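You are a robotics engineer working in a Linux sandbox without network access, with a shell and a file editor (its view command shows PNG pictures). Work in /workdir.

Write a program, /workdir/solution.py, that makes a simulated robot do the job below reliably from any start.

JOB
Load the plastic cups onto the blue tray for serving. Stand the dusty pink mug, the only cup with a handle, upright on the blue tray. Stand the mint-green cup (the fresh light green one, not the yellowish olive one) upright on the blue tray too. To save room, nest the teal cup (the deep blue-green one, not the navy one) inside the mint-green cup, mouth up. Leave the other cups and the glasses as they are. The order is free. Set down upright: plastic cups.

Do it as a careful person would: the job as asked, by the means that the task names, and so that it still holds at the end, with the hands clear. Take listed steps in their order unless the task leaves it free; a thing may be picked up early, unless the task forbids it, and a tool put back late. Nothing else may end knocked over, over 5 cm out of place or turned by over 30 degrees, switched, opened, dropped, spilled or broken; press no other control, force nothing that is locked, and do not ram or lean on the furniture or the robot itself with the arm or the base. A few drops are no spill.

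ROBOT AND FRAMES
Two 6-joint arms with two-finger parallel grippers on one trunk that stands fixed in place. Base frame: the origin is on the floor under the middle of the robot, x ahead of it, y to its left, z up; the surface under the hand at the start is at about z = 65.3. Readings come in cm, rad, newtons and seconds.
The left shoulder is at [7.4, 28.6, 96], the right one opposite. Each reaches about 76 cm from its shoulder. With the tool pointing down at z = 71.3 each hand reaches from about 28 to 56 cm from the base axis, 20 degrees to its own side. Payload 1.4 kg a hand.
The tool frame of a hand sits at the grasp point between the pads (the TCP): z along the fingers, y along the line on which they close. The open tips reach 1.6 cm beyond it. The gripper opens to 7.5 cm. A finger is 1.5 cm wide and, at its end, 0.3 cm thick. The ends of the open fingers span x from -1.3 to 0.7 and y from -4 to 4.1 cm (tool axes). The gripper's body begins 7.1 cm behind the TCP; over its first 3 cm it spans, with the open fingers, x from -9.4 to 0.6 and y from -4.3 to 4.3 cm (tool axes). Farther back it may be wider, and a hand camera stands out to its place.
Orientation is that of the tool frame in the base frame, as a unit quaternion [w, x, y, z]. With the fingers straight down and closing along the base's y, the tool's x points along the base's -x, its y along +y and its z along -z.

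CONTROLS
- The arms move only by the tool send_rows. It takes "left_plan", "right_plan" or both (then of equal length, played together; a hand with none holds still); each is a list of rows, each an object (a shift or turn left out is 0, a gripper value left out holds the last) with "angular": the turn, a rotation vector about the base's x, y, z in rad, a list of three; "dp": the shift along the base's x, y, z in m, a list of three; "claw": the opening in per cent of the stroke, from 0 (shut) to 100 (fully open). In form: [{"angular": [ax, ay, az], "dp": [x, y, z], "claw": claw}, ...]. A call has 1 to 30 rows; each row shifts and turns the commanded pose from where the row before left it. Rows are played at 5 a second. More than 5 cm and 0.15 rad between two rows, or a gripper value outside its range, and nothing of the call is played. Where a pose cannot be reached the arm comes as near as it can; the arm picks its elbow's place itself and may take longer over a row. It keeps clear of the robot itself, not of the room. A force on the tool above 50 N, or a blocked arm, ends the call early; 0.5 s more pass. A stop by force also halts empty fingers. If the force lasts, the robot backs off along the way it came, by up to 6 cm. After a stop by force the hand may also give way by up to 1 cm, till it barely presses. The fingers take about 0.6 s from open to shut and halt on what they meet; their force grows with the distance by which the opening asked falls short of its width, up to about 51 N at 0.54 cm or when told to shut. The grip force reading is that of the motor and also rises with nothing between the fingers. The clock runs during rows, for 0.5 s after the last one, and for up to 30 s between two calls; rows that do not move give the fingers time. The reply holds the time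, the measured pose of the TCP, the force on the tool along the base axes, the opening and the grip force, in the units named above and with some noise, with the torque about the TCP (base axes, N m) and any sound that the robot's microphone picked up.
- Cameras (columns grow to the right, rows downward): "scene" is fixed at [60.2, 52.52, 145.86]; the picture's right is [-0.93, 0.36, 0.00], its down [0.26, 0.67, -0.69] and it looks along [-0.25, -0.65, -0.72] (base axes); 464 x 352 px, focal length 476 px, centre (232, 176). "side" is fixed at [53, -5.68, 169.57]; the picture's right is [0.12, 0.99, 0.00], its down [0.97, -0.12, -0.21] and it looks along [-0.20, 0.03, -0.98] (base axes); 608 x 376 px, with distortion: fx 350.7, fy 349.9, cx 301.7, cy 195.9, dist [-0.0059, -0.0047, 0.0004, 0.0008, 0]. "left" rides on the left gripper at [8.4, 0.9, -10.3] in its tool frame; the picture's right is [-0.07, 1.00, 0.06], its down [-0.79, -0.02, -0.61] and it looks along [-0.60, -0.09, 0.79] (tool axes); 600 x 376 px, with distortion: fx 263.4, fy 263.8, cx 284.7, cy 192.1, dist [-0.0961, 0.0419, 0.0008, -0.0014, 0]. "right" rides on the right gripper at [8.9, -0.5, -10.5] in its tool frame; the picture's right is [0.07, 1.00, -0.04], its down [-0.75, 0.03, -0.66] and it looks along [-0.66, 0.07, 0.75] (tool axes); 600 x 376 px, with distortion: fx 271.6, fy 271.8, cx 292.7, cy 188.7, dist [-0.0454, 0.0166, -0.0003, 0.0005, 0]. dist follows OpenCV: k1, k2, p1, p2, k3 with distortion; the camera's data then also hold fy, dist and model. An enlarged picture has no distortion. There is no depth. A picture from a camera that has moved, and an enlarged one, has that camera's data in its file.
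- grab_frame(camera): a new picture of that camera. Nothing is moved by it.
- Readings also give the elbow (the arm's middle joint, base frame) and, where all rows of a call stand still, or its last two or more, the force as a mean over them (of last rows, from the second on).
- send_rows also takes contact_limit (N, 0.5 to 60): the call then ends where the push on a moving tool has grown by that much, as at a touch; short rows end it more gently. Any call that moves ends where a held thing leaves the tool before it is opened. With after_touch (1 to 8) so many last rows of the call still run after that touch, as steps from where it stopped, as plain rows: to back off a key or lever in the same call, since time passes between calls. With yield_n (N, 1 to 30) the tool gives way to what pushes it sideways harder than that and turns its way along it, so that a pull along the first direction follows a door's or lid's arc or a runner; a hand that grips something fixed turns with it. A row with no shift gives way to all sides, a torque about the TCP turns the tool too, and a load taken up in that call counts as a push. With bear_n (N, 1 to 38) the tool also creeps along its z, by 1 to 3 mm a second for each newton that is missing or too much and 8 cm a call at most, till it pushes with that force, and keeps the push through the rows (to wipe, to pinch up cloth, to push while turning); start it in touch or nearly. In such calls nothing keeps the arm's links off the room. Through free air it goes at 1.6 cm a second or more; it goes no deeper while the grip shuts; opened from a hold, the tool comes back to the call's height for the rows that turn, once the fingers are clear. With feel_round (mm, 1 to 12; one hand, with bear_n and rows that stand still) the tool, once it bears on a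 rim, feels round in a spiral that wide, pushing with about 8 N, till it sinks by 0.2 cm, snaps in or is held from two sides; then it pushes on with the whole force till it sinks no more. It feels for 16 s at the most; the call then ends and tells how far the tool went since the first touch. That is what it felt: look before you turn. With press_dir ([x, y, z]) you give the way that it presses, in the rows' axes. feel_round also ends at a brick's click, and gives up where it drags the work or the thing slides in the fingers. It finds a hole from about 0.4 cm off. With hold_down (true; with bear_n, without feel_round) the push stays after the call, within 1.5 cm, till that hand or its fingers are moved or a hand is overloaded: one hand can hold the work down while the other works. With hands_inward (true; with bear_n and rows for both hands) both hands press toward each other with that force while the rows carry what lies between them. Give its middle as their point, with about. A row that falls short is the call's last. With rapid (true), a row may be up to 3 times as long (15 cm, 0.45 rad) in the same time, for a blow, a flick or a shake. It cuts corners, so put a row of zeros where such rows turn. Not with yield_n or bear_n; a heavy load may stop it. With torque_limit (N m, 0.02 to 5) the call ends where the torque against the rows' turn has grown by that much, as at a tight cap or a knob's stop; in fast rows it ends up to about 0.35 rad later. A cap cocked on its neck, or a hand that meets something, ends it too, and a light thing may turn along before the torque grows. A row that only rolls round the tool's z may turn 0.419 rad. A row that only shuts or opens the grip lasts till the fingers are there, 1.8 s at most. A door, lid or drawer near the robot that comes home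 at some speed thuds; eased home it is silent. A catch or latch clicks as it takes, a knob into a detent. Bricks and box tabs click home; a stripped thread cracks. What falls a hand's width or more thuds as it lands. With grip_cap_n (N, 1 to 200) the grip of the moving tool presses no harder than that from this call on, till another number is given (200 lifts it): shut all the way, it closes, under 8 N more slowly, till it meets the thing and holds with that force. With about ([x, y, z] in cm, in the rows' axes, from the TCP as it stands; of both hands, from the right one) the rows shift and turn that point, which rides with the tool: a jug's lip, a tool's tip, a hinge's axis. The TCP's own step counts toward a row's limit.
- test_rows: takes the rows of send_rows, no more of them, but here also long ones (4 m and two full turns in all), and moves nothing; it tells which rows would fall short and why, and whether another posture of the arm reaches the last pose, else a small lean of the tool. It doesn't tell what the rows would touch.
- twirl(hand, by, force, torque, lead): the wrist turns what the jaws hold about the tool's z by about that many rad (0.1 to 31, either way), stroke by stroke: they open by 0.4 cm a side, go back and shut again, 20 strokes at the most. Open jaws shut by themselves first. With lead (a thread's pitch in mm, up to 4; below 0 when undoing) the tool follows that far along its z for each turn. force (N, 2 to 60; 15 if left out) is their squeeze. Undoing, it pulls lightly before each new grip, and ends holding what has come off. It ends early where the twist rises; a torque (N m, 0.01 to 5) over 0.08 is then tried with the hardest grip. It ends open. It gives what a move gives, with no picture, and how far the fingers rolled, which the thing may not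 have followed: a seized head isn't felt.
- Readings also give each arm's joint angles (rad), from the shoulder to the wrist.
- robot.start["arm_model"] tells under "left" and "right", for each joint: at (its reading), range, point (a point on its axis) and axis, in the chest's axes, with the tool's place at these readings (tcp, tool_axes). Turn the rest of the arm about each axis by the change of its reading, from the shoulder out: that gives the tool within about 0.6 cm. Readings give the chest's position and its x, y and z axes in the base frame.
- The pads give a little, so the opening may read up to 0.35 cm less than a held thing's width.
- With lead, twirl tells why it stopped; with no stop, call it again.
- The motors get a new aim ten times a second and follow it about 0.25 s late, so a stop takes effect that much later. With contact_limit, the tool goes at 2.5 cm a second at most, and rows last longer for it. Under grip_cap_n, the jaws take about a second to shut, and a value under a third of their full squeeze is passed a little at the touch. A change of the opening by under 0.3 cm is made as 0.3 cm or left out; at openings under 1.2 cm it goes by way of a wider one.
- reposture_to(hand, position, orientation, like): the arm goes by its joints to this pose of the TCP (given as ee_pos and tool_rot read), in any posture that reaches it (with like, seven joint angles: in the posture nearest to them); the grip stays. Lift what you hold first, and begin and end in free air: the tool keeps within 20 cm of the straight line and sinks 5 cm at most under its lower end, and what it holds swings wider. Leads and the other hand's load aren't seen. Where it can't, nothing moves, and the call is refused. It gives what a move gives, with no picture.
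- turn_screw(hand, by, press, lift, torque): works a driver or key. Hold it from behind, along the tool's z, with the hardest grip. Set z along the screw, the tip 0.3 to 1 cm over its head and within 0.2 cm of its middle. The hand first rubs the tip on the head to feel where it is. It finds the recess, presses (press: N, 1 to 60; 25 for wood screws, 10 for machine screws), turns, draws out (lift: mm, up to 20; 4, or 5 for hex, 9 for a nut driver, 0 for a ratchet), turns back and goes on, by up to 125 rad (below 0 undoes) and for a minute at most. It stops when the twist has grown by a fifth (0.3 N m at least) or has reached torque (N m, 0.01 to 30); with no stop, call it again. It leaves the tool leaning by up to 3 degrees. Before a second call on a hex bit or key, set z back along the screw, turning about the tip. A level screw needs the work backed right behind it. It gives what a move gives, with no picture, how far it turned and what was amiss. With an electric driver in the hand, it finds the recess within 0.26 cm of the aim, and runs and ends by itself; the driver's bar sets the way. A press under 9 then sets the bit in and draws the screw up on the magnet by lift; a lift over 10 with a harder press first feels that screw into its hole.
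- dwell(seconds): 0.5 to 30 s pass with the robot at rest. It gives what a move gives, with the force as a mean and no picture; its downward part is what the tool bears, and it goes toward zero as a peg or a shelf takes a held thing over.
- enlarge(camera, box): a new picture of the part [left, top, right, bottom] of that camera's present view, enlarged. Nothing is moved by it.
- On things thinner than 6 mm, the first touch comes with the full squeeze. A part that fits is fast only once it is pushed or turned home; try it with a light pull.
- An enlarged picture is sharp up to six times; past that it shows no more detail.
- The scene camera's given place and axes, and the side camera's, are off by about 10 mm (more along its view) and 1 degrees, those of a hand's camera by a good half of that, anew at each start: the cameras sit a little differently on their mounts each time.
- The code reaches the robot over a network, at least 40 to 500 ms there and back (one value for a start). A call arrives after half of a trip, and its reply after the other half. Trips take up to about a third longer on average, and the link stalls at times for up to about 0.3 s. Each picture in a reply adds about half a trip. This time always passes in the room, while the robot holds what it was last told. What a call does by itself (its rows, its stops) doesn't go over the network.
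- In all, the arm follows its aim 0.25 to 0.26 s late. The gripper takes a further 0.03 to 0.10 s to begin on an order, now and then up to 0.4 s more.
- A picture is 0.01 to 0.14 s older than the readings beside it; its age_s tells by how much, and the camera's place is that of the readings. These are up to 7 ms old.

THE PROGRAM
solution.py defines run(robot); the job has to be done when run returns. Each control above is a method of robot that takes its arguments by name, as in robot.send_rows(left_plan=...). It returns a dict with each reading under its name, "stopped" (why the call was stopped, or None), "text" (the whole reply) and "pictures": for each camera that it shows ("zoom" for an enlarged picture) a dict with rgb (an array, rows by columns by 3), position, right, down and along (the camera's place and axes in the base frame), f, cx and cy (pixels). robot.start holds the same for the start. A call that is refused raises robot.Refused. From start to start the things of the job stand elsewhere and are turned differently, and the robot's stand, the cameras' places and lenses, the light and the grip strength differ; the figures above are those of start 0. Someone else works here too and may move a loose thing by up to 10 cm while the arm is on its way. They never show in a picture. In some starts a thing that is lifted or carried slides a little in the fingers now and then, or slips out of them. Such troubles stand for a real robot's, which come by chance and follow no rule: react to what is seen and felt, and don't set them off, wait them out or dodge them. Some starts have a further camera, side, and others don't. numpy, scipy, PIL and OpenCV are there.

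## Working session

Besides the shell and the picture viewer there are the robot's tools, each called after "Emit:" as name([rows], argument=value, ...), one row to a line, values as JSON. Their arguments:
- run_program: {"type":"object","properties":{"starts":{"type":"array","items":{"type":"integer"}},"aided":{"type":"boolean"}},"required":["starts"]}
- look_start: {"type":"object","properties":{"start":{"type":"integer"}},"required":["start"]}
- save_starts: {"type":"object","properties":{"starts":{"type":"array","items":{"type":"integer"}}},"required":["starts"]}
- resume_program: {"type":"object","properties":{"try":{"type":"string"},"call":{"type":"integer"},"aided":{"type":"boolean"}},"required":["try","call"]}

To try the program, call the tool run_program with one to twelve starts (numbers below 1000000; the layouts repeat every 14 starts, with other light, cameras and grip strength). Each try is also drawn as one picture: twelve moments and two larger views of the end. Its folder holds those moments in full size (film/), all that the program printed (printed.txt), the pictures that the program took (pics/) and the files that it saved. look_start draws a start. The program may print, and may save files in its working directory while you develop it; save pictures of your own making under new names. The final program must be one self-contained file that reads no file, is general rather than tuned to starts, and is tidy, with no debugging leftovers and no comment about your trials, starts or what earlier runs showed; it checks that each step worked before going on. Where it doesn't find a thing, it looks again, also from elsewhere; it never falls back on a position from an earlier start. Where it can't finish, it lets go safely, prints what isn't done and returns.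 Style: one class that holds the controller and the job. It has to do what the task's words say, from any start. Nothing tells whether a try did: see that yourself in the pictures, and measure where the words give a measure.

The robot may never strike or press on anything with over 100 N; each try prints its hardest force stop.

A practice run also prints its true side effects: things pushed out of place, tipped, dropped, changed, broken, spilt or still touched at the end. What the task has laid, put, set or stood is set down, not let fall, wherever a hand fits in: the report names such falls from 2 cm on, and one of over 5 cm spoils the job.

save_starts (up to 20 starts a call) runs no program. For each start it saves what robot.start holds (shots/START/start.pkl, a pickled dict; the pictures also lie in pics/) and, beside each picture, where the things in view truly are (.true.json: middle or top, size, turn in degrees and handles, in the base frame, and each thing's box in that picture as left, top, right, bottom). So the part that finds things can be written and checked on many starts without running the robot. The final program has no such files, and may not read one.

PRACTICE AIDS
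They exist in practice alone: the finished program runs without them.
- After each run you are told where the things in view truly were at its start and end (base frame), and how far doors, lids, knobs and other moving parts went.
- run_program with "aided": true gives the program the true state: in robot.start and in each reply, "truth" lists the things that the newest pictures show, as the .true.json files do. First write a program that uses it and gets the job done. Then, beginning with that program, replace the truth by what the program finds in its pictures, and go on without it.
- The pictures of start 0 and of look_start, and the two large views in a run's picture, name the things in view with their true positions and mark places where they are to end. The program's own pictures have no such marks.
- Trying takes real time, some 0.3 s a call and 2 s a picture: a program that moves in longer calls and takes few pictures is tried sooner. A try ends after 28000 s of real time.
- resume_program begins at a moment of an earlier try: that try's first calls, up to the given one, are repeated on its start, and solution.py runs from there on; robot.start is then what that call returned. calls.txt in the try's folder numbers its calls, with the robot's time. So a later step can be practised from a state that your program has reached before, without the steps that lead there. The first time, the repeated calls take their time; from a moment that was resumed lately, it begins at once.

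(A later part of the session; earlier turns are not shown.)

```bash
cd /workdir && cat src/l_look.py src/f_plan.py src/bb_arm.py
```

```text
    def fixed_view(self, camera, picture):
        view = make_view(picture)
        view.bearer, view.seat = (view.pos, view.rot), (np.zeros(3), np.eye(3))
        view.source, view.spread, view.grey = camera, FIXED_SPREAD, camera.grey
        place_view(view, camera.error)
        return view

    def hand_view(self, hand):
        view = make_view(self.enlarged(hand.name))
        view.bearer, view.seat, view.source, view.spread = self.read_pose(hand), hand.seat, hand, HAND_SPREAD
        place_view(view, hand.error)
        hide_hand(view, *self.real_pose(hand), self.opening(hand))
        return view

    def find_seat(self, hand, pos, rot):
        """Find where the camera sits on the hand, from the fingertips before two backgrounds."""
        self.claw(hand, FULL_OPENING)
        before = make_view(self.enlarged(hand.name))
        self.swing(hand, pos, rot)
        view = make_view(self.enlarged(hand.name))
        view.pos, view.rot = relative(self.read_pose(hand), (view.pos, view.rot))
        view.field = (view.field + before.field) / 2
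        motion, fit = settle(view, finger_outline(self.opening(hand)), 0, np.repeat([0.6 * DEG, 0.6], 3))
        if fit < GOOD_FIT:
            raise Interrupted("the fingertips do not show clearly")
        hand.seat = undone((view.pos, view.rot), motion, 0)

    def sweep(self, hand, shift):
        """Views of the table from this hand."""
        poses = [(np.array([x, y * hand.side, 100]) + shift,
                  attitude(-hand.side * heading * DEG, tilt * DEG, hand.side * lean * DEG))
                 for x, y, heading, tilt, lean in SURVEY_POSES]
        if hand.seat is None:
            self.find_seat(hand, *poses[0])
        self.claw(hand, 0)
        views = []
        for pose in poses:
            self.swing(hand, *pose)
            views.append(self.hand_view(hand))
        self.park(hand)
        return views

    def survey(self, shift):
        """Map the table afresh with all cameras."""
        views = [self.fixed_view(camera, self.fixed_picture(camera.name)) for camera in self.fixed]
        for hand in self.hands:
            views += self.sweep(hand, shift)
        views, rims, self.level, radius = map_rims(views, self.level)
        for source in self.fixed + self.hands:
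            own = [view for view in views if view.source is source]
            if own:
                source.error, source.grey = np.mean([view.error for view in own], axis=0), own[0].grey
        self.cups, self.table = name_cups(rims, self.level, radius)
        mint, teal, mug = map(self.cup, ("mint", "teal", "mug"))
        if teal and not mint and teal.pos[2] > self.level + 0.6 * NEST_RISE * teal.height:
            self.cups.append(make_cup("mint", np.r_[teal.pos[:2], self.level + TRAY_FLOOR], radius))
        if mug:
            mug.handle = find_handle(views, self.cups, mug)
        self.tray = find_tray(views, self.cups, self.table + TRAY_WALL)

    def cup(self, kind):
        return next((cup for cup in self.cups if cup.kind == kind), None)

    def others(self, cup):
        return [other for other in self.cups if other is not cup]

    def see_load(self, hand, view):
        """Check that the cup is still held and see how it hangs in the fingers."""
        cup, pose = hand.load.cup, self.real_pose(hand)
        if self.opening(hand) < HELD_WIDTH:
            raise Interrupted(f"the {cup.kind} cup is not in the fingers")
        cup.pos, cup.rot = joined(pose, relative(hand.load.grip, (np.zeros(3), np.eye(3))))
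        for scale in (1, 0.4):
            motion, fit = settle(view, visible_outlines(view, [cup])[0], pose[0], scale * np.repeat([6 * DEG, 0.5], 3))
            if fit > GOOD_FIT:
                cup.pos, cup.rot = moved(cup.pos, motion, pose[0])[0], turn(motion[:3]) @ cup.rot
        hand.load.grip = relative((cup.pos, cup.rot), pose)
        fill_hull(view.blind, view, hull_of(cup), 9)

    def look(self, hand, target=None):
        """Correct the hand's pose by the standing cups, then check and correct the target's place."""
        view, pose = self.hand_view(hand), self.real_pose(hand)
        if hand.load:
            self.see_load(hand, view)
        standing = self.others(hand.load and hand.load.cup)
        outline = np.vstack(visible_outlines(view, standing))
        motion, fit = settle(view, outline[::len(outline) // 400 + 1], pose[0], np.repeat([1.3 * DEG, 0.4], 3))
        if fit > GOOD_FIT and len(outline) > 60:
            hand.error = error_between(view.bearer, undone(pose, motion, pose[0]))
            place_view(view, hand.error)
        if target:
            outline = visible_outlines(view, [target] + [cup for cup in standing if cup is not target])[0]
            if len(outline) < 30:
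                return False
            motion, fit = settle(view, outline, target.pos, np.array([0, 0, 0, 0.5, 0.5, 0.3]))
            if fit < GOOD_FIT or size(motion) > 1.2:
                raise Interrupted(f"the {target.kind} cup is not where it was")
            target.pos = target.pos + motion[3:] * [1, 1, 0]
            hand.error = hand.error - motion * [0, 0, 0, 0, 0, 1]
        return True

    def check_tray(self):
        views = [self.fixed_view(camera, self.enlarged(camera.name)) for camera in self.fixed if camera.grey is not None]
        if views:
            patch = blue_patch(views, self.cups, self.tray.pos[2])
            if len(patch) > 2000 and np.mean(depth_in(self.tray, patch) < -1.5) > 0.04:
                raise Interrupted("the tray is not where it was")


# ---------------------------------------------------------------- planning

def hand_balls():
    """The hand as balls (x, y, z, radius) in tool axes: fingers, camera, its stalk, wrist."""
    balls = [[x, side * (PINCH_OPENING / 2 + thick), z, 0] for z, far, thick in FINGER
             for x in np.linspace(far, 0.6, int((0.6 - far) / 2) + 2) for side in (-1, 1)]
    balls += [[9, 0, -11, 2]] + [[x, 0, -11, 0.7] for x in (0, 2, 4, 6)]
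    return np.array(balls + [[-4.4, 0, z, 3.2] for z in (-10, -13, -17, -21, -24)])


def load_balls(cup, grip):
    """The hand with the cup in it; grip is the hand's pose in the cup's axes."""
    wall = np.vstack([ring(12) * (cup.r + (cup.foot - cup.r) * depth) - cup.height * depth * EZ
                      for depth in (0, 0.35, 0.7, 1)])
    points = (np.vstack([wall, cup.handle]) - grip[0]) @ grip[1]
    return np.vstack([hand_balls(), np.c_[points, 0.5 * (np.arange(len(points)) >= len(wall))]])


def posts_of(cups, but=None):
    """Cups and handles as upright posts (x, y, top, radius)."""
    return np.array([np.r_[cup.pos, cup.r] for cup in cups if cup is not but] +
                    [np.r_[cup.pos + cup.rot @ point + 0.5 * EZ, 0.6] for cup in cups for point in cup.handle[:5]])


def clearance(balls, pos, rot, posts):
    """For each pose, the least gap between the balls and the posts or the robot's trunk."""
    points = pos[:, None] + balls[:, :3] @ np.swapaxes(rot, -1, -2)
    beside = np.dstack([size(points[:, :, None, :2] - posts[:, :2]) - posts[:, 3], points[..., 0] - TRUNK_FRONT - 2])
    above = points[..., 2:] - np.r_[posts[:, 2], TRUNK_TOP + 2]
    gaps = np.hypot(np.maximum(beside, 0), np.maximum(above, 0)) + np.minimum(np.maximum(beside, above), 0)
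    return (gaps.min(2) - balls[:, 3]).min(1)


def pinch(cup, side, tilt):
    """The hand's pose, from the middle of the rim, with the wall between the pads."""
    rot = attitude(0.0, tilt, -side * TAPER)
    finger = finger_sections(0, 1)
    edge = dashes(np.vstack([finger[::-1, 0], finger[:, 2]]), 0.1)[:, 0] @ rot.T
    z = -PINCH_DEPTH - edge[:, 2].min()
    sunk = edge[edge[:, 2] + z < 0, 0]
    return np.array([-(sunk.min() + sunk.max()) / 2, side * (cup.r - 0.2 + TAPER * z), z]), rot


def room_for(hand, pos, rot):
    return joint_room(hand.arm, *corrected((pos, rot), -hand.error))


def rate_poses(hand, places, grip, rise, balls, posts):
    """The hand's poses all round cups at these places, rated by reach and by free space."""
    spin = yawed(HEADINGS)
    pos = places[:, None] + spin @ grip[0]
    rot = np.broadcast_to(spin @ grip[1], pos.shape + (3,))
    room = np.minimum(room_for(hand, pos, rot), room_for(hand, pos + rise * EZ, rot))
    worth, within = np.full(room.shape, -np.inf), room > 0.03
    gap, room = clearance(balls, pos[within], rot[within], posts), room[within]
    rating = np.minimum(gap, 3) + 3 * np.minimum(gap - 1, 0) + 4 * np.minimum(room, 0.5) + 8 * np.minimum(room - 0.15, 0)
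    worth[within] = np.where(gap > -0.3, rating, -np.inf)
    return worth, pos, rot


def drawn_in(hand, pos, rot):
    """Positions drawn toward the shoulder as far as the arm needs to reach them."""
    inward, pulls = (hand.arm.origin - pos) * [1, 1, 0], np.arange(0, 14, 0.2)[:, None]
    tried = pos + pulls[..., None] * inward / size(inward)[:, None]
    best = np.argmax(np.minimum(room_for(hand, tried, rot), 0.02) - 0.001 * pulls, axis=0)
    return tried[best, np.arange(len(pos))]


def straight(start, end, step):
    twist = turn_between(start[1], end[1])
    count = int(max(size(end[0] - start[0]) / step, size(twist) / 0.07)) + 1
    share = np.arange(1, count + 1)[:, None] / count
    return start[0] + share * (end[0] - start[0]), turn(share * twist) @ start[1]


def best_route(hand, start, end, balls, posts):
    """The lowest way up, across and down that keeps clear: its cost and its poses."""
    routes = []
    for height in max(start[0][2], end[0][2]) + np.arange(0, 16, 1.5):
        corners = [start, *[(np.r_[pos[:2], height], rot) for pos, rot in (start, end)], end]
        pos, rot = map(np.concatenate, zip(*(straight(a, b, 1.3) for a, b in zip(corners, corners[1:]))))
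        pos = drawn_in(hand, pos, rot)
        away = np.minimum(size((pos - start[0])[:, :2]), size((pos - end[0])[:, :2]))
        lack = np.maximum(np.minimum(0.3 + away, 2.5) - clearance(balls, pos, rot, posts), 0)
        routes.append((lack.sum() + 5 * (room_for(hand, pos, rot) < -0.02).sum() + 0.05 * (height - start[0][2]), pos, rot))
    return min(routes, key=lambda route: route[0])


# ---------------------------------------------------------------- arms

def turn(vectors):
    """Rotation matrices for rotation vectors."""
    vectors = np.array(vectors, float)
    return Rotation.from_rotvec(vectors.reshape(-1, 3)).as_matrix().reshape(vectors.shape + (3,))


def turn_between(first, second):
    return Rotation.from_matrix(second @ first.T).as_rotvec()


def yawed(angles):
    return turn(np.multiply.outer(angles, EZ))


def attitude(heading, tilt, lean=0.0):
    """Fingers down, tilted forward along the heading; the camera is behind them."""
    return yawed(heading) @ turn(lean * EX) @ turn((np.pi - tilt) * EY)


def size(vectors):
    return np.linalg.norm(vectors, axis=-1)


def corrected(pose, error):
    """A pose after a small motion (turn, shift) along the base's axes."""
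    return pose[0] + error[3:], turn(error[:3]) @ pose[1]


def error_between(read, real):
    return np.r_[turn_between(read[1], real[1]), real[0] - read[0]]


def joined(pose, inner):
    return pose[0] + pose[1] @ inner[0], pose[1] @ inner[1]


def relative(pose, outer):
    return pose[1].T @ (outer[0] - pose[0]), pose[1].T @ outer[1]


def undone(pose, motion, pivot):
    """A pose moved the opposite way: where a camera is, if the scene seems to have moved so."""
    back = turn(-motion[:3])
    return pivot + back @ (pose[0] - pivot - motion[3:]), back @ pose[1]


def make_arm(model, chest):
    """Link lengths and ranges of the joints: base, shoulder, elbow, pitch, yaw and roll."""
    points, axes, at = (np.array(model[key], float) for key in ("point", "axis", "at"))
    forearm = points[4] - points[3]
    wrist = points[5] + axes[5] * ((points[6] - points[5]) @ axes[5])
    crank = np.arctan2(forearm @ np.cross(axes[1], EZ), forearm[2]) - at[1] - at[3]
    limits = np.array(model["range"], float)[[0, 1, 3, 4, 5, 6]]
    limits[0], limits[2, 0], limits[4] = (-2.5, 2.5), LEAST_BEND - crank, limits[4] - np.pi / 2
    return Record(origin=np.r_[points[0, :2], points[1, 2]] + chest, crank=crank, limits=limits,
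                  offset=size(points[1, :2] - points[0, :2]),
                  links=size([points[3] - points[1], forearm, wrist - points[4]]),
                  wrist=np.array(model["tool_axes"], float) @ (wrist - model["tcp"]))


def pose_of(arm, joints):
    slopes = np.cumsum(joints[1:4]) + [0, arm.crank, 0]
    wrist = [arm.offset + arm.links @ np.sin(slopes), 0, arm.links @ np.cos(slopes)]
    rot = yawed(joints[0]) @ turn(slopes[2] * EY) @ turn(joints[4] * EX) @ yawed(joints[5])
    return arm.origin + yawed(joints[0]) @ wrist - rot @ arm.wrist, rot


def joints_for(arm, pos, rot):
    wrist = pos + rot @ arm.wrist - arm.origin
    base = np.arctan2(wrist[..., 1], wrist[..., 0])
    local = yawed(-base) @ rot
    slope = np.arctan2(local[..., 0, 2], local[..., 2, 2]) % (2 * np.pi)
    upper, fore, neck = arm.links
    out = size(wrist[..., :2]) - arm.offset - neck * np.sin(slope)
    up = wrist[..., 2] - neck * np.cos(slope)
    bend = np.arccos(np.clip((out**2 + up**2 - upper**2 - fore**2) / (2 * upper * fore), -1, 1))
    shoulder = np.arctan2(out, up) - np.arctan2(fore * np.sin(bend), upper + fore * np.cos(bend))
    elbow = bend - arm.crank
    return np.stack([base, shoulder, elbow, slope - shoulder - elbow,
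                     -np.arcsin(np.clip(local[..., 1, 2], -1, 1)),
                     np.arctan2(local[..., 1, 0], local[..., 1, 1])], -1)


def joint_room(arm, pos, rot):
    """How far the tightest joint is from its end; negative for a pose out of reach."""
    joints = joints_for(arm, pos, rot)
    return np.minimum(joints - arm.limits[:, 0], arm.limits[:, 1] - joints).min(-1)


def rows_through(poses):
    return [{"dp": ((end - start) / 100).tolist(), "angular": turn_between(start_rot, end_rot).tolist()}
            for (start, start_rot), (end, end_rot) in zip(poses, poses[1:])]
```

```bash
cd /workdir && cat shim.py; cat mk.sh; ls runs | tail -12
```

```text
def run(robot):
    import sys,pickle,time,traceback,inspect
    G=globals();real=sys.stdout;sys.stdout=open('out.txt','w',1);np.set_printoptions(precision=1,suppress=True,linewidth=220)
    S=Record(truth=robot.start.get('truth'),ims=[],log=[],im=None,view=None,notes=[],surveys=[]);T0=S.truth;t0=time.time()
    class Proxy:
        start=robot.start;Refused=robot.Refused
        def __getattr__(s,n):
            def f(**k):
                r=getattr(robot,n)(**k)
                if n=='enlarge': S.truth=r.get('truth');S.pic=r['pictures']['zoom']
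                if r.get('stopped'): print('  STOP',r['stopped'])
                if n=='test_rows' and 'fall short' in r['text']: print('  test',r['text'][:120])
                if n=='send_rows':
                    for l in r['text'].split('\n'):
                        if any(w in l for w in('sound','heard','thud','short')): print('  TEXT',l[:150])
                return r
            return f
    c=CupLoader(Proxy());_settle=settle
    def st(view,outline,pivot,spread):
        x,q=_settle(view,outline,pivot,spread);who=inspect.stack()[1].function
        print('    fit',who,len(outline),'%.2f'%q,x[:3]/DEG,np.round(x[3:],2).tolist())
        if view is not S.view: S.view=view;S.im=np.clip(255*(view.rgb/255)**.75,0,255).astype(np.uint8);S.ims.append(S.im);cv2.putText(S.im,'%d t%.0f'%(len(S.ims)-1,c.state['time']),(4,22),0,.8,(255,255,0),2)
        if len(outline) and not(who=='see_load' and spread[3]>.3):
            for u in np.clip(project(view,moved(outline[:,0],x,pivot)),-9,9999): cv2.circle(S.im,tuple(int(a) for a in np.round(u)),1,(255,255,0) if q>GOOD_FIT else (255,0,0),-1)
        return x,q
    G['settle']=st
    _map=map_rims
    def mp(views,level):
        S.surveys.append(([dict(rgb=v.rgb.astype(np.uint8),**{k:getattr(v,k) for k in('pos','rot','f','centre')}) for v in views],level));return _map(views,level)
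    G['map_rims']=mp
    def tr():
        if not S.truth: return ''
        return ' | '.join('%s %s t%s'%(t['name'][:4],t['centre'],t['tilt']) for t,u in zip(S.truth[:4],T0) if t['centre']!=u['centre'])
    def wrap(n,after):
        f=getattr(c,n)
        def g(*a,**k):
            r=None
            try: r=f(*a,**k);return r
            except Interrupted as e:
                if not hasattr(e,'n'): e.n=1;S.notes.append('t%.0f %s: %s'%(c.state['time'],n,str(e)[:60]))
                raise
            finally:
                try: after(r,*a)
                except Exception as e: print('shim',n,repr(e))
        setattr(c,n,g)
    def a_look(r,h,*a): print('  LOOK %d t%.0f'%(len(S.ims)-1,c.state['time']),h.name[0],c.real_pose(h)[0],'w',c.opening(h),'err',h.error[:3]/DEG,h.error[3:],('tilt %.0f depth %.1f'%(np.arccos(min(1,h.load.cup.rot[2,2]))/DEG,h.load.grip[0][2]) if h.load else ''),tr())
    def a_survey(r,*a): print('SURVEY t%.0f'%c.state['time'],'table',c.table,[(k.kind,k.pos) for k in c.cups if k.kind in STEPS],len(c.cups),c.tray and (c.tray.pos,c.tray.half),c.undone_steps())
    def a_plan(r,cup,goal):
        if r: h,p,R=r;s='%s %s hd%.0f t%.0f gap%.1f room%.2f'%(cup.kind,h.name[0],np.arctan2(-R[0,1],R[1,1])/DEG,np.arcsin(-R[2,0])/DEG,clearance(hand_balls(),p[None],R[None],posts_of(c.cups,cup))[0],room_for(h,p,R))
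        else: s=cup.kind+' NO PLAN'
        print('PLAN',s);S.notes.append(s)
    def a_glide(r,h,p,R,*a): print('    glide',p,'miss',np.round(c.real_pose(h)[0]-p,2).tolist(),'F',c.state[h.name+'_wrist_force'])
    _look=c.look
    def lk(h,target=None):
        pre=pickle.dumps((h,c.cups,target,{k:v for k,v in c.state.items() if k.startswith(('left_','right_','time'))}))
        try: return _look(h,target)
        finally:
            S.log.append((pre,S.pic,S.truth and S.truth[:4],T0 and T0[:4]))
            if h.load and target and S.truth:
                k=h.load.cup;t=np.subtract(S.truth[3]['centre'],S.truth[2]['centre']);print('  NEST true',t,'est-true',np.round(k.pos-k.rot[:,2]*k.height/2-target.pos+EZ*k.height/2-t,2).tolist())
    c.look=lk
    wrap('look',a_look);wrap('survey',a_survey);wrap('plan_grasp',a_plan);wrap('glide',a_glide)
    wrap('carry',lambda r,h,g:print('  carry to',r));wrap('claw',lambda r,h,o:print('    claw',o,c.opening(h),c.real_pose(h)[0]))
    for n in('pick','set_down','check_tray','clear_hands'): wrap(n,lambda *a:0)
    try: c.run()
    except Exception: traceback.print_exc(file=sys.stdout);S.notes.append(traceback.format_exc()[-400:])
    for i,im in enumerate(S.ims): cv2.imwrite('fit%02d.jpg'%i,im[...,::-1])
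    pickle.dump(S.log,open('looks.pkl','wb'));pickle.dump(S.surveys,open('surveys.pkl','wb'))
    sys.stdout.flush();sys.stdout=real;print(S.notes,'undone',c.undone_steps(),'real %.0fs'%(time.time()-t0))
cd /workdir; cat src/*.py shim.py > solution.py; python -m pyflakes solution.py 2>/dev/null; python -c "import ast;ast.parse(open('solution.py').read())"
012_start37
012_start38
012_start39
012_start40
012_start44
013_start29
014_start34
014_start35
014_start37
014_start38
014_start40
014_start44
```

```bash
cd /workdir && tail -32 runs/014_start44/out.txt | cut -c1-260
```

```text
    fit look 387 0.67 [ 0.3 -0.1  0.2] [-0.05, -0.06, 0.06]
    fit look 200 0.69 [ 0. -0. -0.] [0.12, -0.02, -0.01]
  LOOK 21 t165 l [50.4 19.1 89.1] w 2.14 err [-1.4 -3.2 -0.4] [0.1 0.5 0.6]  mint [52.6, 20.6, 77.9] t0 | plas [52.6, 20.6, 81.0] t0
PLAN mug r hd36 t64 gap0.9 room0.13
    claw 3.0 3.01 [ 19.2 -45.  103.9]
    fit look 0 0.00 [0. 0. 0.] [0.0, 0.0, 0.0]
  LOOK 22 t180 r [72.5 -2.7 94.9] w 3.01 err [-1.5  1.3 -0.2] [ 0.4  0.  -0.3]  mint [52.6, 20.6, 77.9] t0 | plas [52.6, 20.6, 81.0] t0
    glide [73.8 -2.3 89. ] miss [0.05, -0.07, 0.02] F [-6.5, -1.9, 0.2]
    fit look 83 0.85 [-1.3 -1.3 -0.1] [0.52, -0.44, 1.45]
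    fit look 120 0.88 [ 0. -0. -0.] [0.07, 0.1, -0.01]
  LOOK 23 t182 r [73.3 -1.9 87.6] w 3.01 err [-0.2  2.6 -0.1] [-0.2  0.5 -1.8]  mint [52.6, 20.6, 77.9] t0 | plas [52.6, 20.6, 81.0] t0
    glide [73.5 -2.3 86. ] miss [-0.37, 0.12, -1.21] F [-0.9, -0.1, -0.4]
    glide [73.5 -2.3 86. ] miss [0.34, -0.1, 1.23] F [-3.8, -0.2, 0.8]
    glide [73.5 -2.3 86. ] miss [-0.16, 0.09, -0.92] F [-0.6, 0.5, -1.6]
    fit look 60 0.58 [ 0.1 -0.3 -0.5] [0.17, 0.0, 0.08]
    fit look 47 0.63 [0. 0. 0.] [0.2, 0.05, 0.08]
  LOOK 24 t186 r [73.4 -2.2 85. ] w 3.01 err [-0.2  2.6 -0.1] [-0.2  0.5 -1.8]  mint [52.6, 20.6, 77.9] t0 | plas [52.6, 20.6, 81.0] t0
    glide [74.3 -2.1 85.2] miss [-0.29, -0.03, 1.12] F [-1.1, 0.4, 2.2]
  TEXT right hand out of reach, approached as far as the arm can: row 1 (row 1: the arm is stretched; short by 0.4 cm and 0.0 rad)
    glide [74.3 -2.1 85.2] miss [-0.29, -0.03, 1.13] F [-2.0, 0.0, 2.4]
    glide [74.3 -2.1 85.2] miss [-0.33, -0.2, -0.7] F [4.9, 1.5, -2.9]
  TEXT right hand out of reach, approached as far as the arm can: row 1 (row 1: the arm is stretched; short by 0.7 cm and 0.0 rad)
    glide [74.3 -2.1 82. ] miss [-0.27, -0.19, 2.69] F [-2.2, -0.1, 0.4]
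Looking again: the hand did not get to its place
Looking again: row 1 steps farther than a row can; nothing moved
Looking again: row 1 steps farther than a row can; nothing moved
Looking again: row 1 steps farther than a row can; nothing moved
Looking again: row 1 steps farther than a row can; nothing moved
Looking again: row 1 steps farther than a row can; nothing moved
Looking again: row 1 steps farther than a row can; nothing moved
Looking again: row 1 steps farther than a row can; nothing moved
Not done: stand the mug on the blue tray
```

```bash
cd /workdir && grep -n "PLAN mug" runs/014_start37/out.txt; tail -42 runs/014_start37/out.txt | cut -c1-230
```

```text
174:PLAN mug l hd-12 t45 gap2.9 room0.47
  LOOK 30 t271 l [66.2  3.2 84.2] w 2.97 err [-0.6  0.6 -1.4] [ 0.7 -0.7 -1.3]  mint [51.8, 20.2, 73.6] t0 | plas [51.8, 20.2, 76.7] t0
    glide [65.5  3.9 81.5] miss [0.05, 0.19, -0.26] F [8.0, -3.6, -0.4]
    fit look 371 0.74 [ 0.3  0.3 -0. ] [-0.0, -0.0, 0.08]
    fit look 185 0.81 [-0.  0. -0.] [-0.07, 0.03, 0.04]
  LOOK 31 t272 l [65.6  4.1 81.1] w 2.97 err [-0.8  0.3 -1.3] [ 0.7 -0.7 -1.4]  mint [51.8, 20.2, 73.6] t0 | plas [51.8, 20.2, 76.7] t0
    glide [65.5  3.9 80.7] miss [0.02, 0.01, 0.38] F [-2.3, 1.5, -0.9]
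    glide [65.5  3.9 80.7] miss [0.01, -0.01, 0.38] F [-0.8, 0.2, -3.0]
    glide [65.5  3.9 80.7] miss [0.1, -0.04, 0.18] F [4.3, -1.1, -0.4]
    glide [65.5  3.9 77.5] miss [-0.09, -0.03, 0.02] F [0.6, 0.5, 1.4]
    fit look 353 0.65 [-0.1  0.7 -0. ] [0.0, -0.39, -0.16]
    fit look 183 0.67 [-0.  0.  0.] [0.05, -0.01, 0.0]
  LOOK 32 t278 l [65.4  4.3 77.7] w 2.97 err [-0.7 -0.4 -1.3] [ 0.7 -0.3 -1.3]  mint [51.8, 20.2, 73.6] t0 | plas [51.8, 20.2, 76.7] t0
    glide [65.5  3.9 77.5] miss [0.07, 0.12, -0.34] F [-7.3, 4.4, 1.2]
    glide [65.5  3.9 77.5] miss [-0.04, -0.09, -0.03] F [7.8, -3.3, -2.2]
    claw 0 0.53 [65.5  3.7 77.4]
    glide [65.5  3.7 79.4] miss [-0.52, 0.43, -1.5] F [-1.6, 0.4, -2.7]
    fit see_load 155 0.72 [ 0.4 -0.1  3.2] [0.07, -0.16, 0.16]
    fit see_load 159 0.72 [-0.1  0.1  0.2] [0.02, 0.0, -0.02]
    fit look 154 0.68 [-0.6 -1.4 -0.2] [0.2, -0.24, -0.22]
  LOOK 33 t284 l [64.7  4.3 78.1] w 0.53 err [-0.1  0.9 -1.1] [ 0.5 -0.1 -1.1] tilt 2 depth -0.9 mug [61.6, 1.5, 74.3] t2 | mint [51.8, 20.2, 73.6] t0 | plas [51.8, 20.2, 76.7] t0
  carry to [67.5 19.  78.8]
    fit see_load 161 0.78 [-2.  -9.3  2.9] [0.21, -0.4, -1.17]
    fit see_load 178 0.78 [-0.6 -0.4  0.3] [0.05, -0.13, -0.07]
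    fit look 121 0.65 [ 0.9  1.2 -0.1] [-0.02, -0.07, -0.14]
  LOOK 34 t290 l [68.3 23.1 81.9] w 0.32 err [-1.1 -0.3 -1. ] [ 0.5 -0.  -0.9] tilt 9 depth 0.3 mug [65.9, 19.5, 77.0] t9 | mint [51.8, 20.2, 73.6] t0 | plas [51.8, 20.2, 76.7] t0
    glide [67.8 23.5 81.3] miss [-0.42, 0.05, -0.6] F [-9.2, 0.9, 0.4]
    glide [67.8 23.5 81.3] miss [0.58, 0.11, 0.51] F [-6.0, -0.3, -1.6]
    glide [67.8 23.5 81.3] miss [-0.81, 0.13, -1.62] F [9.4, -0.9, -3.0]
Looking again: the hand did not get to its place
  carry to None
Looking again: there is no way to set the mug cup down as it is held
  carry to None
Looking again: there is no way to set the mug cup down as it is held
  carry to None
Looking again: there is no way to set the mug cup down as it is held
  carry to None
Looking again: there is no way to set the mug cup down as it is held
  carry to None
Looking again: there is no way to set the mug cup down as it is held
  carry to None
Looking again: there is no way to set the mug cup down as it is held
Not done: 
```

```bash
cd /workdir && ls runs/014_start44 | grep -v fit; tail -22 runs/014_start44/calls.txt | cut -c1-300; ls; ls runs | head -40
```

```text
calls.txt
film
film.png
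looks.pkl
out.txt
pics
printed.txt
solution.py
surveys.pkl
94 159.2 s send_rows
95 159.2 s enlarge
96 162.8 s send_rows
97 164.0 s send_rows
98 165.4 s send_rows
99 165.5 s enlarge
100 167.7 s send_rows
101 172.1 s send_rows
102 172.3 s test_rows
103 173.5 s send_rows
104 179.9 s send_rows
105 180.0 s enlarge
106 181.9 s send_rows
107 182.0 s enlarge
108 183.5 s send_rows
109 184.5 s send_rows
110 185.5 s send_rows
111 185.6 s enlarge
112 187.0 s send_rows
113 187.8 s send_rows
114 189.0 s send_rows
115 189.8 s send_rows
aided.py
cal.py
collect.py
common.py
dev.py
feas.py
fits.py
g.py
kin.py
mk.sh
pics
probe_base.py
runs
sh.py
shim.py
shots
solution.py
src
start0
t1.py
t2.py
t3.py
t4.py
t5.py
t6.py
t7.py
t8.py
t9.py
v
vis0.py
002_start0
003_start0
003_start10
003_start2
003_start6
003_start7
004_start3
005_start1
006_start16
006_start17
006_start18
006_start19
006_start20
006_start21
006_start22
006_start23
007_start16
007_start20
008_start19
009_start19
010_start19
011_start28
011_start30
012_start29
012_start31
012_start32
012_start33
012_start34
012_start35
012_start36
012_start37
012_start38
012_start39
012_start40
012_start44
013_start29
014_start34
014_start35
014_start37
014_start38
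```

```bash
cd /workdir && grep -n "" runs/014_start35/out.txt | sed -n 8,70p | cut -c1-250
```

```text
8:PLAN mint l hd-102 t10 gap3.0 room1.01
9:    claw 3.0 3.0 [ 19.3  45.1 104. ]
10:    fit look 349 0.78 [-0.5  0.1 -0.4] [0.16, -0.2, 0.1]
11:    fit look 190 0.74 [0. 0. 0.] [0.0, 0.0, 0.0]
12:  LOOK 2 t91 l [34.4 -4.1 88.2] w 3.0 err [ 1.7 -0.8 -0.5] [ 0.2  0.2 -0.2]  
13:    glide [34.5 -4.3 82.3] miss [0.03, -0.09, 0.09] F [-0.2, -0.1, 1.5]
14:    fit look 305 0.77 [-0.1  0.   0. ] [0.04, -0.0, -0.02]
15:    fit look 184 0.72 [-0. -0.  0.] [0.0, 0.04, 0.05]
16:  LOOK 3 t94 l [34.5 -4.4 82.4] w 3.0 err [ 1.8 -0.8 -0.6] [ 0.1  0.2 -0.2]  
17:    glide [34.5 -4.3 79.3] miss [-0.06, 0.06, 0.08] F [-0.9, 0.5, 1.4]
18:    fit look 363 0.77 [0.3 0.1 0.1] [0.1, 0.1, 0.03]
19:    fit look 175 0.70 [-0.  0. -0.] [-0.05, 0.02, -0.04]
20:  LOOK 4 t96 l [34.4 -4.3 79.4] w 3.0 err [ 1.5 -0.9 -0.6] [ 0.   0.1 -0.2]  
21:    glide [34.5 -4.3 78.5] miss [0.0, -0.04, 0.0] F [-0.2, 0.4, 0.9]
22:    glide [34.5 -4.3 75.3] miss [-0.07, -0.03, -0.08] F [0.5, -0.2, 1.7]
23:    fit look 379 0.74 [-0.3 -0.3  0.4] [-0.02, -0.0, -0.02]
24:    fit look 165 0.72 [ 0. -0.  0.] [0.07, -0.01, -0.06]
25:  LOOK 5 t100 l [34.4 -4.3 75.3] w 3.0 err [ 1.7 -0.7 -1. ] [ 0.   0.1 -0.1]  
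26:    claw 0 0.49 [34.4 -4.2 75.2]
27:    glide [34.4 -4.2 77.2] miss [-0.31, 0.45, -0.65] F [-0.6, -0.7, -2.8]
28:    fit see_load 140 0.71 [-0.9 -0.5 -0.8] [-0.21, 0.02, -0.05]
29:    fit see_load 136 0.73 [-0.1 -0.3 -0.4] [-0.04, 0.05, 0.03]
30:    fit look 334 0.75 [-0.2  0.2 -0.1] [0.06, 0.03, 0.16]
31:  LOOK 6 t105 l [34.  -3.7 76.4] w 0.49 err [ 1.9 -0.9 -0.9] [-0.   0.1 -0.3] tilt 1 depth -0.7 tray [55.9, 8.5, 67.7] t0 | mint [37.1, -4.6, 72.6] t1
32:  STOP stopped in row 5 (left hand): the held thing left the tool; the commanded pose is now the measured one
33:  carry to None
34:Looking again: stopped in row 5 (left hand): the held thing left the tool; the commanded pose is now the measured one
35:    claw 2.2 2.21 [34.  -3.6 81.2]
36:    claw 0 0.0 [ 18.9 -44.8 104.3]
37:    claw 0 0.0 [ 18.8  45.  104.2]
38:SURVEY t167 table 66.40574160552326 [('mug', array([22.5, -1.9, 76.1])), ('teal', array([ 51.5, -15.1,  75.5]))] 12 (array([55.8,  7.9, 68.4]), array([12.7, 17.7])) ['mint', 'teal', 'mug']
39:PLAN mug r hd66 t10 gap3.1 room0.98
40:    claw 3.0 3.0 [ 19.2 -45.1 104.2]
41:    fit look 265 0.67 [-0.7  0.6  0.1] [-0.54, 0.03, 0.06]
42:    fit look 202 0.86 [ 0. -0. -0.] [-0.09, -0.08, 0.07]
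43:  LOOK 7 t182 r [26.1 -4.  88.4] w 3.0 err [-1.  -1.5  1.4] [ 0.4 -0.  -0. ]  mug [22.5, -0.3, 71.5] t0 | tray [55.9, 8.5, 67.7] t0 | mint [31.6, -1.8, 71.3] t49
44:    glide [25.5 -3.9 82.6] miss [-0.03, -0.02, -0.03] F [1.4, 0.7, 1.4]
45:    fit look 314 0.80 [-0.8  0.6  0.2] [0.17, 0.14, 0.18]
46:    fit look 202 0.87 [ 0. -0.  0.] [-0.01, 0.02, -0.06]
47:  LOOK 8 t185 r [25.3 -4.  82.4] w 3.0 err [-0.2 -2.1  1.3] [ 0.2 -0.2 -0.1]  mug [22.5, -0.3, 71.5] t0 | tray [55.9, 8.5, 67.7] t0 | mint [31.6, -1.8, 71.3] t49
48:    glide [25.5 -3.9 79.6] miss [0.03, -0.01, 0.07] F [0.1, -0.1, 2.4]
49:    fit look 269 0.80 [ 0.6  0.3 -0.5] [0.08, -0.15, 0.01]
50:    fit look 197 0.87 [-0. -0.  0.] [0.01, -0.01, -0.0]
51:  LOOK 9 t187 r [25.4 -3.7 79.7] w 3.0 err [-0.9 -2.4  1.8] [ 0.2 -0.  -0.1]  mug [22.5, -0.3, 71.5] t0 | tray [55.9, 8.5, 67.7] t0 | mint [31.6, -1.8, 71.3] t49
52:    glide [25.5 -3.9 78.8] miss [0.07, -0.03, -0.04] F [0.8, 0.2, 1.5]
53:    glide [25.5 -3.9 75.6] miss [0.05, -0.1, 0.07] F [-0.7, 0.8, 1.2]
54:    fit look 194 0.79 [ 0.4  0.3 -0.6] [0.04, -0.07, -0.05]
55:    fit look 182 0.82 [-0.  0. -0.] [-0.01, 0.0, -0.02]
56:  LOOK 10 t191 r [25.5 -3.9 75.7] w 3.0 err [-1.3 -2.6  2.4] [ 0.1  0.1 -0.1]  mug [22.5, -0.3, 71.5] t0 | tray [55.9, 8.5, 67.7] t0 | mint [34.0, -7.0, 69.5] t83
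57:    claw 0 0.4 [25.5 -3.9 75.7]
58:    glide [25.5 -3.9 77.7] miss [0.13, 0.13, -0.01] F [1.0, 2.2, -2.6]
59:    fit see_load 158 0.80 [ 0.1  1.  -1.9] [0.05, -0.07, -0.01]
60:    fit see_load 155 0.81 [ 0.  -0.  -0.2] [-0.01, -0.01, -0.0]
61:    fit look 22 0.36 [-1.   0.3  0.6] [-0.01, 0.1, 0.05]
62:  LOOK 11 t196 r [25.7 -3.8 77.7] w 0.4 err [-1.3 -2.6  2.4] [ 0.1  0.1 -0.1] tilt 1 depth -0.5 mug [22.7, -0.2, 73.5] t1 | tray [55.9, 8.5, 67.7] t0 | mint [34.1, -7.2, 69.5] t84
63:  carry to [47.5  4.  76.6]
64:    fit see_load 156 0.83 [ 0.2  0.1 -1.2] [-0.06, -0.03, 0.04]
65:    fit see_load 154 0.84 [ 0.3 -0.2 -0.2] [-0.06, -0.03, 0.0]
66:    fit look 361 0.78 [ 0.6 -0.3  0.7] [0.29, 0.51, 0.38]
67:  LOOK 12 t205 r [45.9  0.  80.1] w 0.43 err [-1.9 -2.4  1.7] [-0.2 -0.4 -0.4] tilt 0 depth -0.5 mug [48.4, 4.4, 76.1] t2 | tray [55.9, 8.5, 67.7] t0 | mint [34.1, -7.2, 69.5] t84
68:    glide [46.3  0.7 78.3] miss [-0.17, -0.13, -0.17] F [-5.8, -4.8, 0.3]
69:    fit see_load 155 0.82 [-0.6 -0.1 -0.3] [-0.01, 0.04, 0.04]
70:    fit see_load 156 0.81 [ 0.   0.2 -0.5] [0.0, 0.03, -0.03]
```

```bash
cd /workdir && cat runs/014_start35/printed.txt | cut -c1-600; sed -n 44,58p runs/014_start35/calls.txt; ls runs/014_start35/film; ls runs/014_start35/pics | sed -n 30,70p | tr '\n' ' '
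```

```text
['mint l hd-102 t10 gap3.0 room1.01', 't108 carry: stopped in row 5 (left hand): the held thing left the tool; ', 'mug r hd66 t10 gap3.1 room0.98'] undone ['mint', 'teal'] real 497s
44 91.5 s enlarge
45 93.8 s send_rows
46 93.9 s enlarge
47 95.8 s send_rows
48 95.9 s enlarge
49 97.6 s send_rows
50 99.6 s send_rows
51 99.8 s enlarge
52 103.2 s send_rows
53 105.0 s send_rows
54 105.2 s enlarge
55 107.8 s send_rows
56 109.1 s send_rows
57 110.5 s send_rows
58 112.0 s send_rows
00_0s.png
01_27s.png
02_50s.png
03_65s.png
04_96s.png
05_128s.png
06_167s.png
07_216s.png
08_283s.png
09_336s.png
10_426s.png
11_530s.png
022_zoom.png 024_zoom.json 024_zoom.png 027_zoom.json 027_zoom.png 030_zoom.json 030_zoom.png 034_zoom.json 034_zoom.png 037_zoom.json 037_zoom.png 041_zoom.json 041_zoom.png 043_zoom.json 043_zoom.png 046_zoom.json 046_zoom.png 049_zoom.json 049_zoom.png 058_zoom.json 058_zoom.png 060_zoom.json 060_zoom.png 063_zoom.json 063_zoom.png 066_zoom.json 066_zoom.png 070_zoom.json 070_zoom.png 079_zoom.json 079_zoom.png 080_zoom.json 080_zoom.png 081_zoom.json 081_zoom.png 082_zoom.json 082_zoom.png 083_zoom.json 083_zoom.png 084_zoom.json 084_zoom.png 
```

View /workdir/runs/014_start35/film.png

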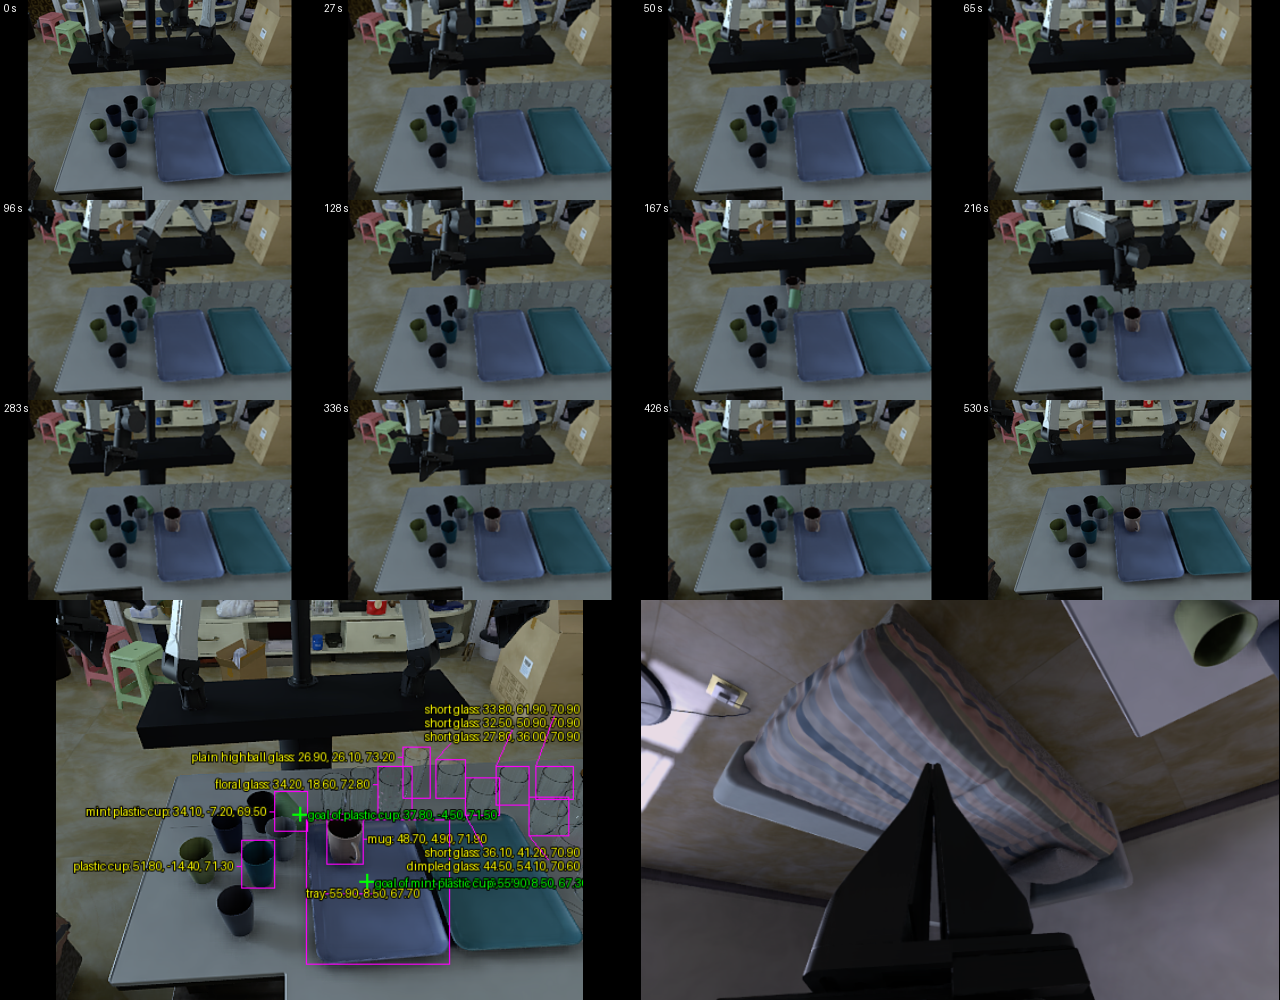

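```bash
cd /workdir && cat > solution.py <<'E'
def run(robot):
    print(robot.start['text'][:1500])
    for k in range(3):
        r=robot.grab_frame(camera='left')
        print(r['time'] if 'time' in r else '', [ (t['name'],t['centre'],t['tilt']) for t in r['truth'] if 'mint' in t['name']])
        robot.dwell(seconds=0.5)
    robot.enlarge(camera='scene',box=[100,80,300,240])
E
```

```text
(no output)
```

Emit:
resume_program(try="014_start35", call=55, aided=true)

```text
start 35: the program ran to its end; ended at 112 s after 7 calls; force stops 0; side effects: cup mint tipped; mint plastic cup was let fall 2 cm into its place; picture: runs/015_start35/film.png
truly, at the start (base frame, cm): mug middle [22.9, -0.2, 71.5], turned 98.0 degrees; tray middle [55.9, 8.4, 67.7], turned 88.0 degrees; mint plastic cup middle [37.6, -5.1, 71.3], turned -97.0 degrees; plastic cup middle [51.8, -14.4, 71.3], turned -17.0 degrees; plastic cup middle [35.7, -13.5, 71.3], turned -73.0 degrees; navy plastic cup middle [41.3, -21.2, 71.3], turned -145.0 degrees; pale grey plastic cup middle [45.2, -9.3, 71.3], turned 87.0 degrees; olive plastic cup middle [49.3, -27.1, 71.3], turned -105.0 degrees; slim glass middle [33.8, 10.8, 73.3], turned -23.0 degrees; faceted glass middle [33.6, 4.0, 72.4], turned 52.0 degrees; floral glass middle [34.2, 18.6, 72.8], turned 27.0 degrees; plain highball glass middle [26.9, 26.1, 73.2], turned -63.0 degrees; dark grey plastic cup middle [62.8, -18.5, 71.3], turned 98.0 degrees; short glass middle [27.8, 36.0, 70.9], turned 79.0 degrees
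truly, at the end (base frame, cm): mug middle [22.5, -0.3, 71.5], turned 94.0 degrees; tray middle [55.9, 8.5, 67.7], turned 88.0 degrees; mint plastic cup middle [31.6, -1.8, 71.3], turned -96.0 degrees; plastic cup middle [51.8, -14.4, 71.3], turned -17.0 degrees; faceted glass middle [33.6, 4.0, 72.4], turned 52.0 degrees; plastic cup middle [35.7, -13.5, 71.3], turned -73.0 degrees; pale grey plastic cup middle [45.2, -9.3, 71.3], turned 87.0 degrees; slim glass middle [33.8, 10.8, 73.3], turned -23.0 degrees; navy plastic cup middle [41.3, -21.2, 71.3], turned -145.0 degrees; floral glass middle [34.2, 18.6, 72.8], turned 27.0 degrees; olive plastic cup middle [49.3, -27.1, 71.3], turned -105.0 degrees; plain highball glass middle [26.9, 26.1, 73.2], turned -63.0 degrees; dark grey plastic cup middle [62.8, -18.5, 71.3], turned 98.0 degrees; short glass middle [27.8, 36.0, 70.9], turned 79.0 degrees
time: 107.8
left_ee_pos: [34.04, -3.74, 81.47]
left_tool_rot: [0.088, 0.767, 0.634, -0.045]
left_wrist_force: [0.3, -0.1, 0.0]
left_wrist_torque: [0.0, -0.02, 0.05]
left_gripper_width: 0.0
left_gripper_force: 43.2
left_joint angles: [0.92, 0.714, 0.0, 1.51, 0.738, 1.489, -0.833]
left_elbow: [17.72, 14.72, 116.0]
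right_ee_pos: [19.11, -44.92, 104.21]
right_tool_rot: [0.162, 0.416, 0.892, -0.076]
right_wrist_force: [0.5, 2.0, 0.0]
right_wrist_torque: [-0.01, 0.04, 0.01]
right_gripper_width: 0.0
right_gripper_force: 32.4
right_joint angles: [-0.848, -0.403, 0.0, 1.894, 1.293, 1.578, 0.021]
right_elbow: [0.51, -23.7, 120.3]
left joints allow a turn about the tool's z of: [1.222, -2.967]
chest position: [-0.01, -0.0, 96.02]
chest axes: [[1.0, 0.0, 0.0], [0.0, 1.0, 0.0], [0.0, 0.0, 1.0]]
stopped in row 5 (left hand): the held thing left the tool; the commanded pose is now the measured one
 [('mint plastic cup', [31.6, -1.8, 71.3], 49)]
 [('mint plastic cup', [31.6, -1.8, 71.3], 49)]
 [('mint plastic cup', [31.6, -1.8, 71.3], 49)]
```

```bash
cd /workdir && cat > solution.py <<'E'
F=12
def run(robot):
    def show(tag):
        r=robot.grab_frame(camera='left')
        print(tag, [ (t['centre'],t['tilt']) for t in r['truth'] if 'mint' in t['name']])
    s=robot.send_rows(left_plan=[{'claw':0},{}],grip_cap_n=F);print(s['time'],s['left_gripper_width'],s['left_gripper_force'])
    s=robot.send_rows(left_plan=[{'dp':[0,0,.012]},{'dp':[0,0,.005]},{'dp':[0,0,.005]},{'dp':[0,0,.005]},{}]);print(s['time'],s['left_ee_pos'],s['stopped'],s['left_gripper_width'],s['left_gripper_force'])
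    show('lifted')
    s=robot.send_rows(left_plan=[{'dp':[0,0,.013]}]*8);print(s['time'],s['left_ee_pos'],s['stopped'],s['left_gripper_width'],s['left_gripper_force'])
    show('after')
    robot.dwell(seconds=1)
    show('later')
E
```

```text
(no output)
```

Emit:
resume_program(try="014_start35", call=51, aided=true)

```text
start 35: the program ran to its end; ended at 109 s after 7 calls; force stops 0; side effects: none; picture: runs/016_start35/film.png
truly, at the start (base frame, cm): mug middle [22.9, -0.2, 71.5], turned 98.0 degrees; tray middle [55.9, 8.4, 67.7], turned 88.0 degrees; mint plastic cup middle [37.6, -5.1, 71.3], turned -97.0 degrees; plastic cup middle [51.8, -14.4, 71.3], turned -17.0 degrees; plastic cup middle [35.7, -13.5, 71.3], turned -73.0 degrees; navy plastic cup middle [41.3, -21.2, 71.3], turned -145.0 degrees; pale grey plastic cup middle [45.2, -9.3, 71.3], turned 87.0 degrees; olive plastic cup middle [49.3, -27.1, 71.3], turned -105.0 degrees; slim glass middle [33.8, 10.8, 73.3], turned -23.0 degrees; faceted glass middle [33.6, 4.0, 72.4], turned 52.0 degrees; floral glass middle [34.2, 18.6, 72.8], turned 27.0 degrees; plain highball glass middle [26.9, 26.1, 73.2], turned -63.0 degrees; dark grey plastic cup middle [62.8, -18.5, 71.3], turned 98.0 degrees; short glass middle [27.8, 36.0, 70.9], turned 79.0 degrees
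truly, at the end (base frame, cm): mug middle [22.9, -0.2, 71.5], turned 98.0 degrees; tray middle [55.9, 8.5, 67.7], turned 88.0 degrees; mint plastic cup middle [35.9, -3.7, 71.3], turned -96.0 degrees; plastic cup middle [51.8, -14.4, 71.3], turned -17.0 degrees; faceted glass middle [33.6, 4.0, 72.4], turned 52.0 degrees; plastic cup middle [35.7, -13.5, 71.3], turned -73.0 degrees; pale grey plastic cup middle [45.2, -9.3, 71.3], turned 87.0 degrees; slim glass middle [33.8, 10.8, 73.3], turned -23.0 degrees; navy plastic cup middle [41.3, -21.2, 71.3], turned -145.0 degrees; floral glass middle [34.2, 18.6, 72.8], turned 27.0 degrees; olive plastic cup middle [49.3, -27.1, 71.3], turned -105.0 degrees; plain highball glass middle [26.9, 26.1, 73.2], turned -63.0 degrees; dark grey plastic cup middle [62.8, -18.5, 71.3], turned 98.0 degrees; short glass middle [27.8, 36.0, 70.9], turned 79.0 degrees
103.2 0.53 13.9
104.9 [33.87, -3.68, 76.58] None 0.53 12.6
lifted [([36.8, -4.3, 72.4], 2)]
106.8 [34.14, -3.81, 83.6] stopped in row 6 (left hand): the held thing left the tool; the commanded pose is now the measured one 0.0 33.0
after [([35.7, -3.6, 71.3], 2)]
later [([35.9, -3.7, 71.3], 0)]
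```

```bash
cd /workdir && sed -i 's/^F=12/F=30/' solution.py
```

```text
(no output)
```

Emit:
resume_program(try="014_start35", call=51, aided=true)

```text
start 35: the program ran to its end; ended at 109 s after 7 calls; force stops 0; side effects: cup mint is still touched; picture: runs/017_start35/film.png
truly, at the start (base frame, cm): mug middle [22.9, -0.2, 71.5], turned 98.0 degrees; tray middle [55.9, 8.4, 67.7], turned 88.0 degrees; mint plastic cup middle [37.6, -5.1, 71.3], turned -97.0 degrees; plastic cup middle [51.8, -14.4, 71.3], turned -17.0 degrees; plastic cup middle [35.7, -13.5, 71.3], turned -73.0 degrees; navy plastic cup middle [41.3, -21.2, 71.3], turned -145.0 degrees; pale grey plastic cup middle [45.2, -9.3, 71.3], turned 87.0 degrees; olive plastic cup middle [49.3, -27.1, 71.3], turned -105.0 degrees; slim glass middle [33.8, 10.8, 73.3], turned -23.0 degrees; faceted glass middle [33.6, 4.0, 72.4], turned 52.0 degrees; floral glass middle [34.2, 18.6, 72.8], turned 27.0 degrees; plain highball glass middle [26.9, 26.1, 73.2], turned -63.0 degrees; dark grey plastic cup middle [62.8, -18.5, 71.3], turned 98.0 degrees; short glass middle [27.8, 36.0, 70.9], turned 79.0 degrees
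truly, at the end (base frame, cm): mug middle [22.9, -0.2, 71.5], turned 98.0 degrees; tray middle [56.1, 8.7, 67.7], turned 88.0 degrees; mint plastic cup middle [37.0, -4.3, 82.6], turned -98.0 degrees; plastic cup middle [51.8, -14.4, 71.3], turned -17.0 degrees; faceted glass middle [33.6, 4.0, 72.4], turned 52.0 degrees; plastic cup middle [35.7, -13.5, 71.3], turned -73.0 degrees; pale grey plastic cup middle [45.2, -9.3, 71.3], turned 87.0 degrees; slim glass middle [33.8, 10.8, 73.3], turned -23.0 degrees; navy plastic cup middle [41.3, -21.2, 71.3], turned -145.0 degrees; floral glass middle [34.2, 18.6, 72.8], turned 27.0 degrees; olive plastic cup middle [49.3, -27.1, 71.3], turned -105.0 degrees; plain highball glass middle [26.9, 26.1, 73.2], turned -63.0 degrees; dark grey plastic cup middle [62.8, -18.5, 71.3], turned 98.0 degrees; short glass middle [27.8, 36.0, 70.9], turned 79.0 degrees
102.8 0.49 29.3
104.6 [33.82, -3.71, 76.55] None 0.49 27.5
lifted [([36.8, -4.1, 72.3], 4)]
107.1 [34.05, -3.79, 86.87] None 0.46 27.5
after [([37.0, -4.3, 82.6], 4)]
later [([37.0, -4.3, 82.6], 4)]
```

```bash
cd /workdir && cat > solution.py <<'E'
F=30
def run(robot):
    def show(s):
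        r=robot.grab_frame(camera='left')
        print(s['time'],s['left_ee_pos'][2],s['stopped'] and 'STOP',s['left_gripper_width'],s['left_gripper_force'],s['left_wrist_force'],*[ (t['centre'],t['tilt']) for t in r['truth'] if 'mint' in t['name']])
        return s['left_gripper_width']<.1
    s=robot.send_rows(left_plan=[{'claw':0},{}],grip_cap_n=F)
    for k in range(10):
        if show(robot.send_rows(left_plan=[{'dp':[0,0,.013]}])): break
    show(robot.dwell(seconds=3))
E
```

```text
(no output)
```

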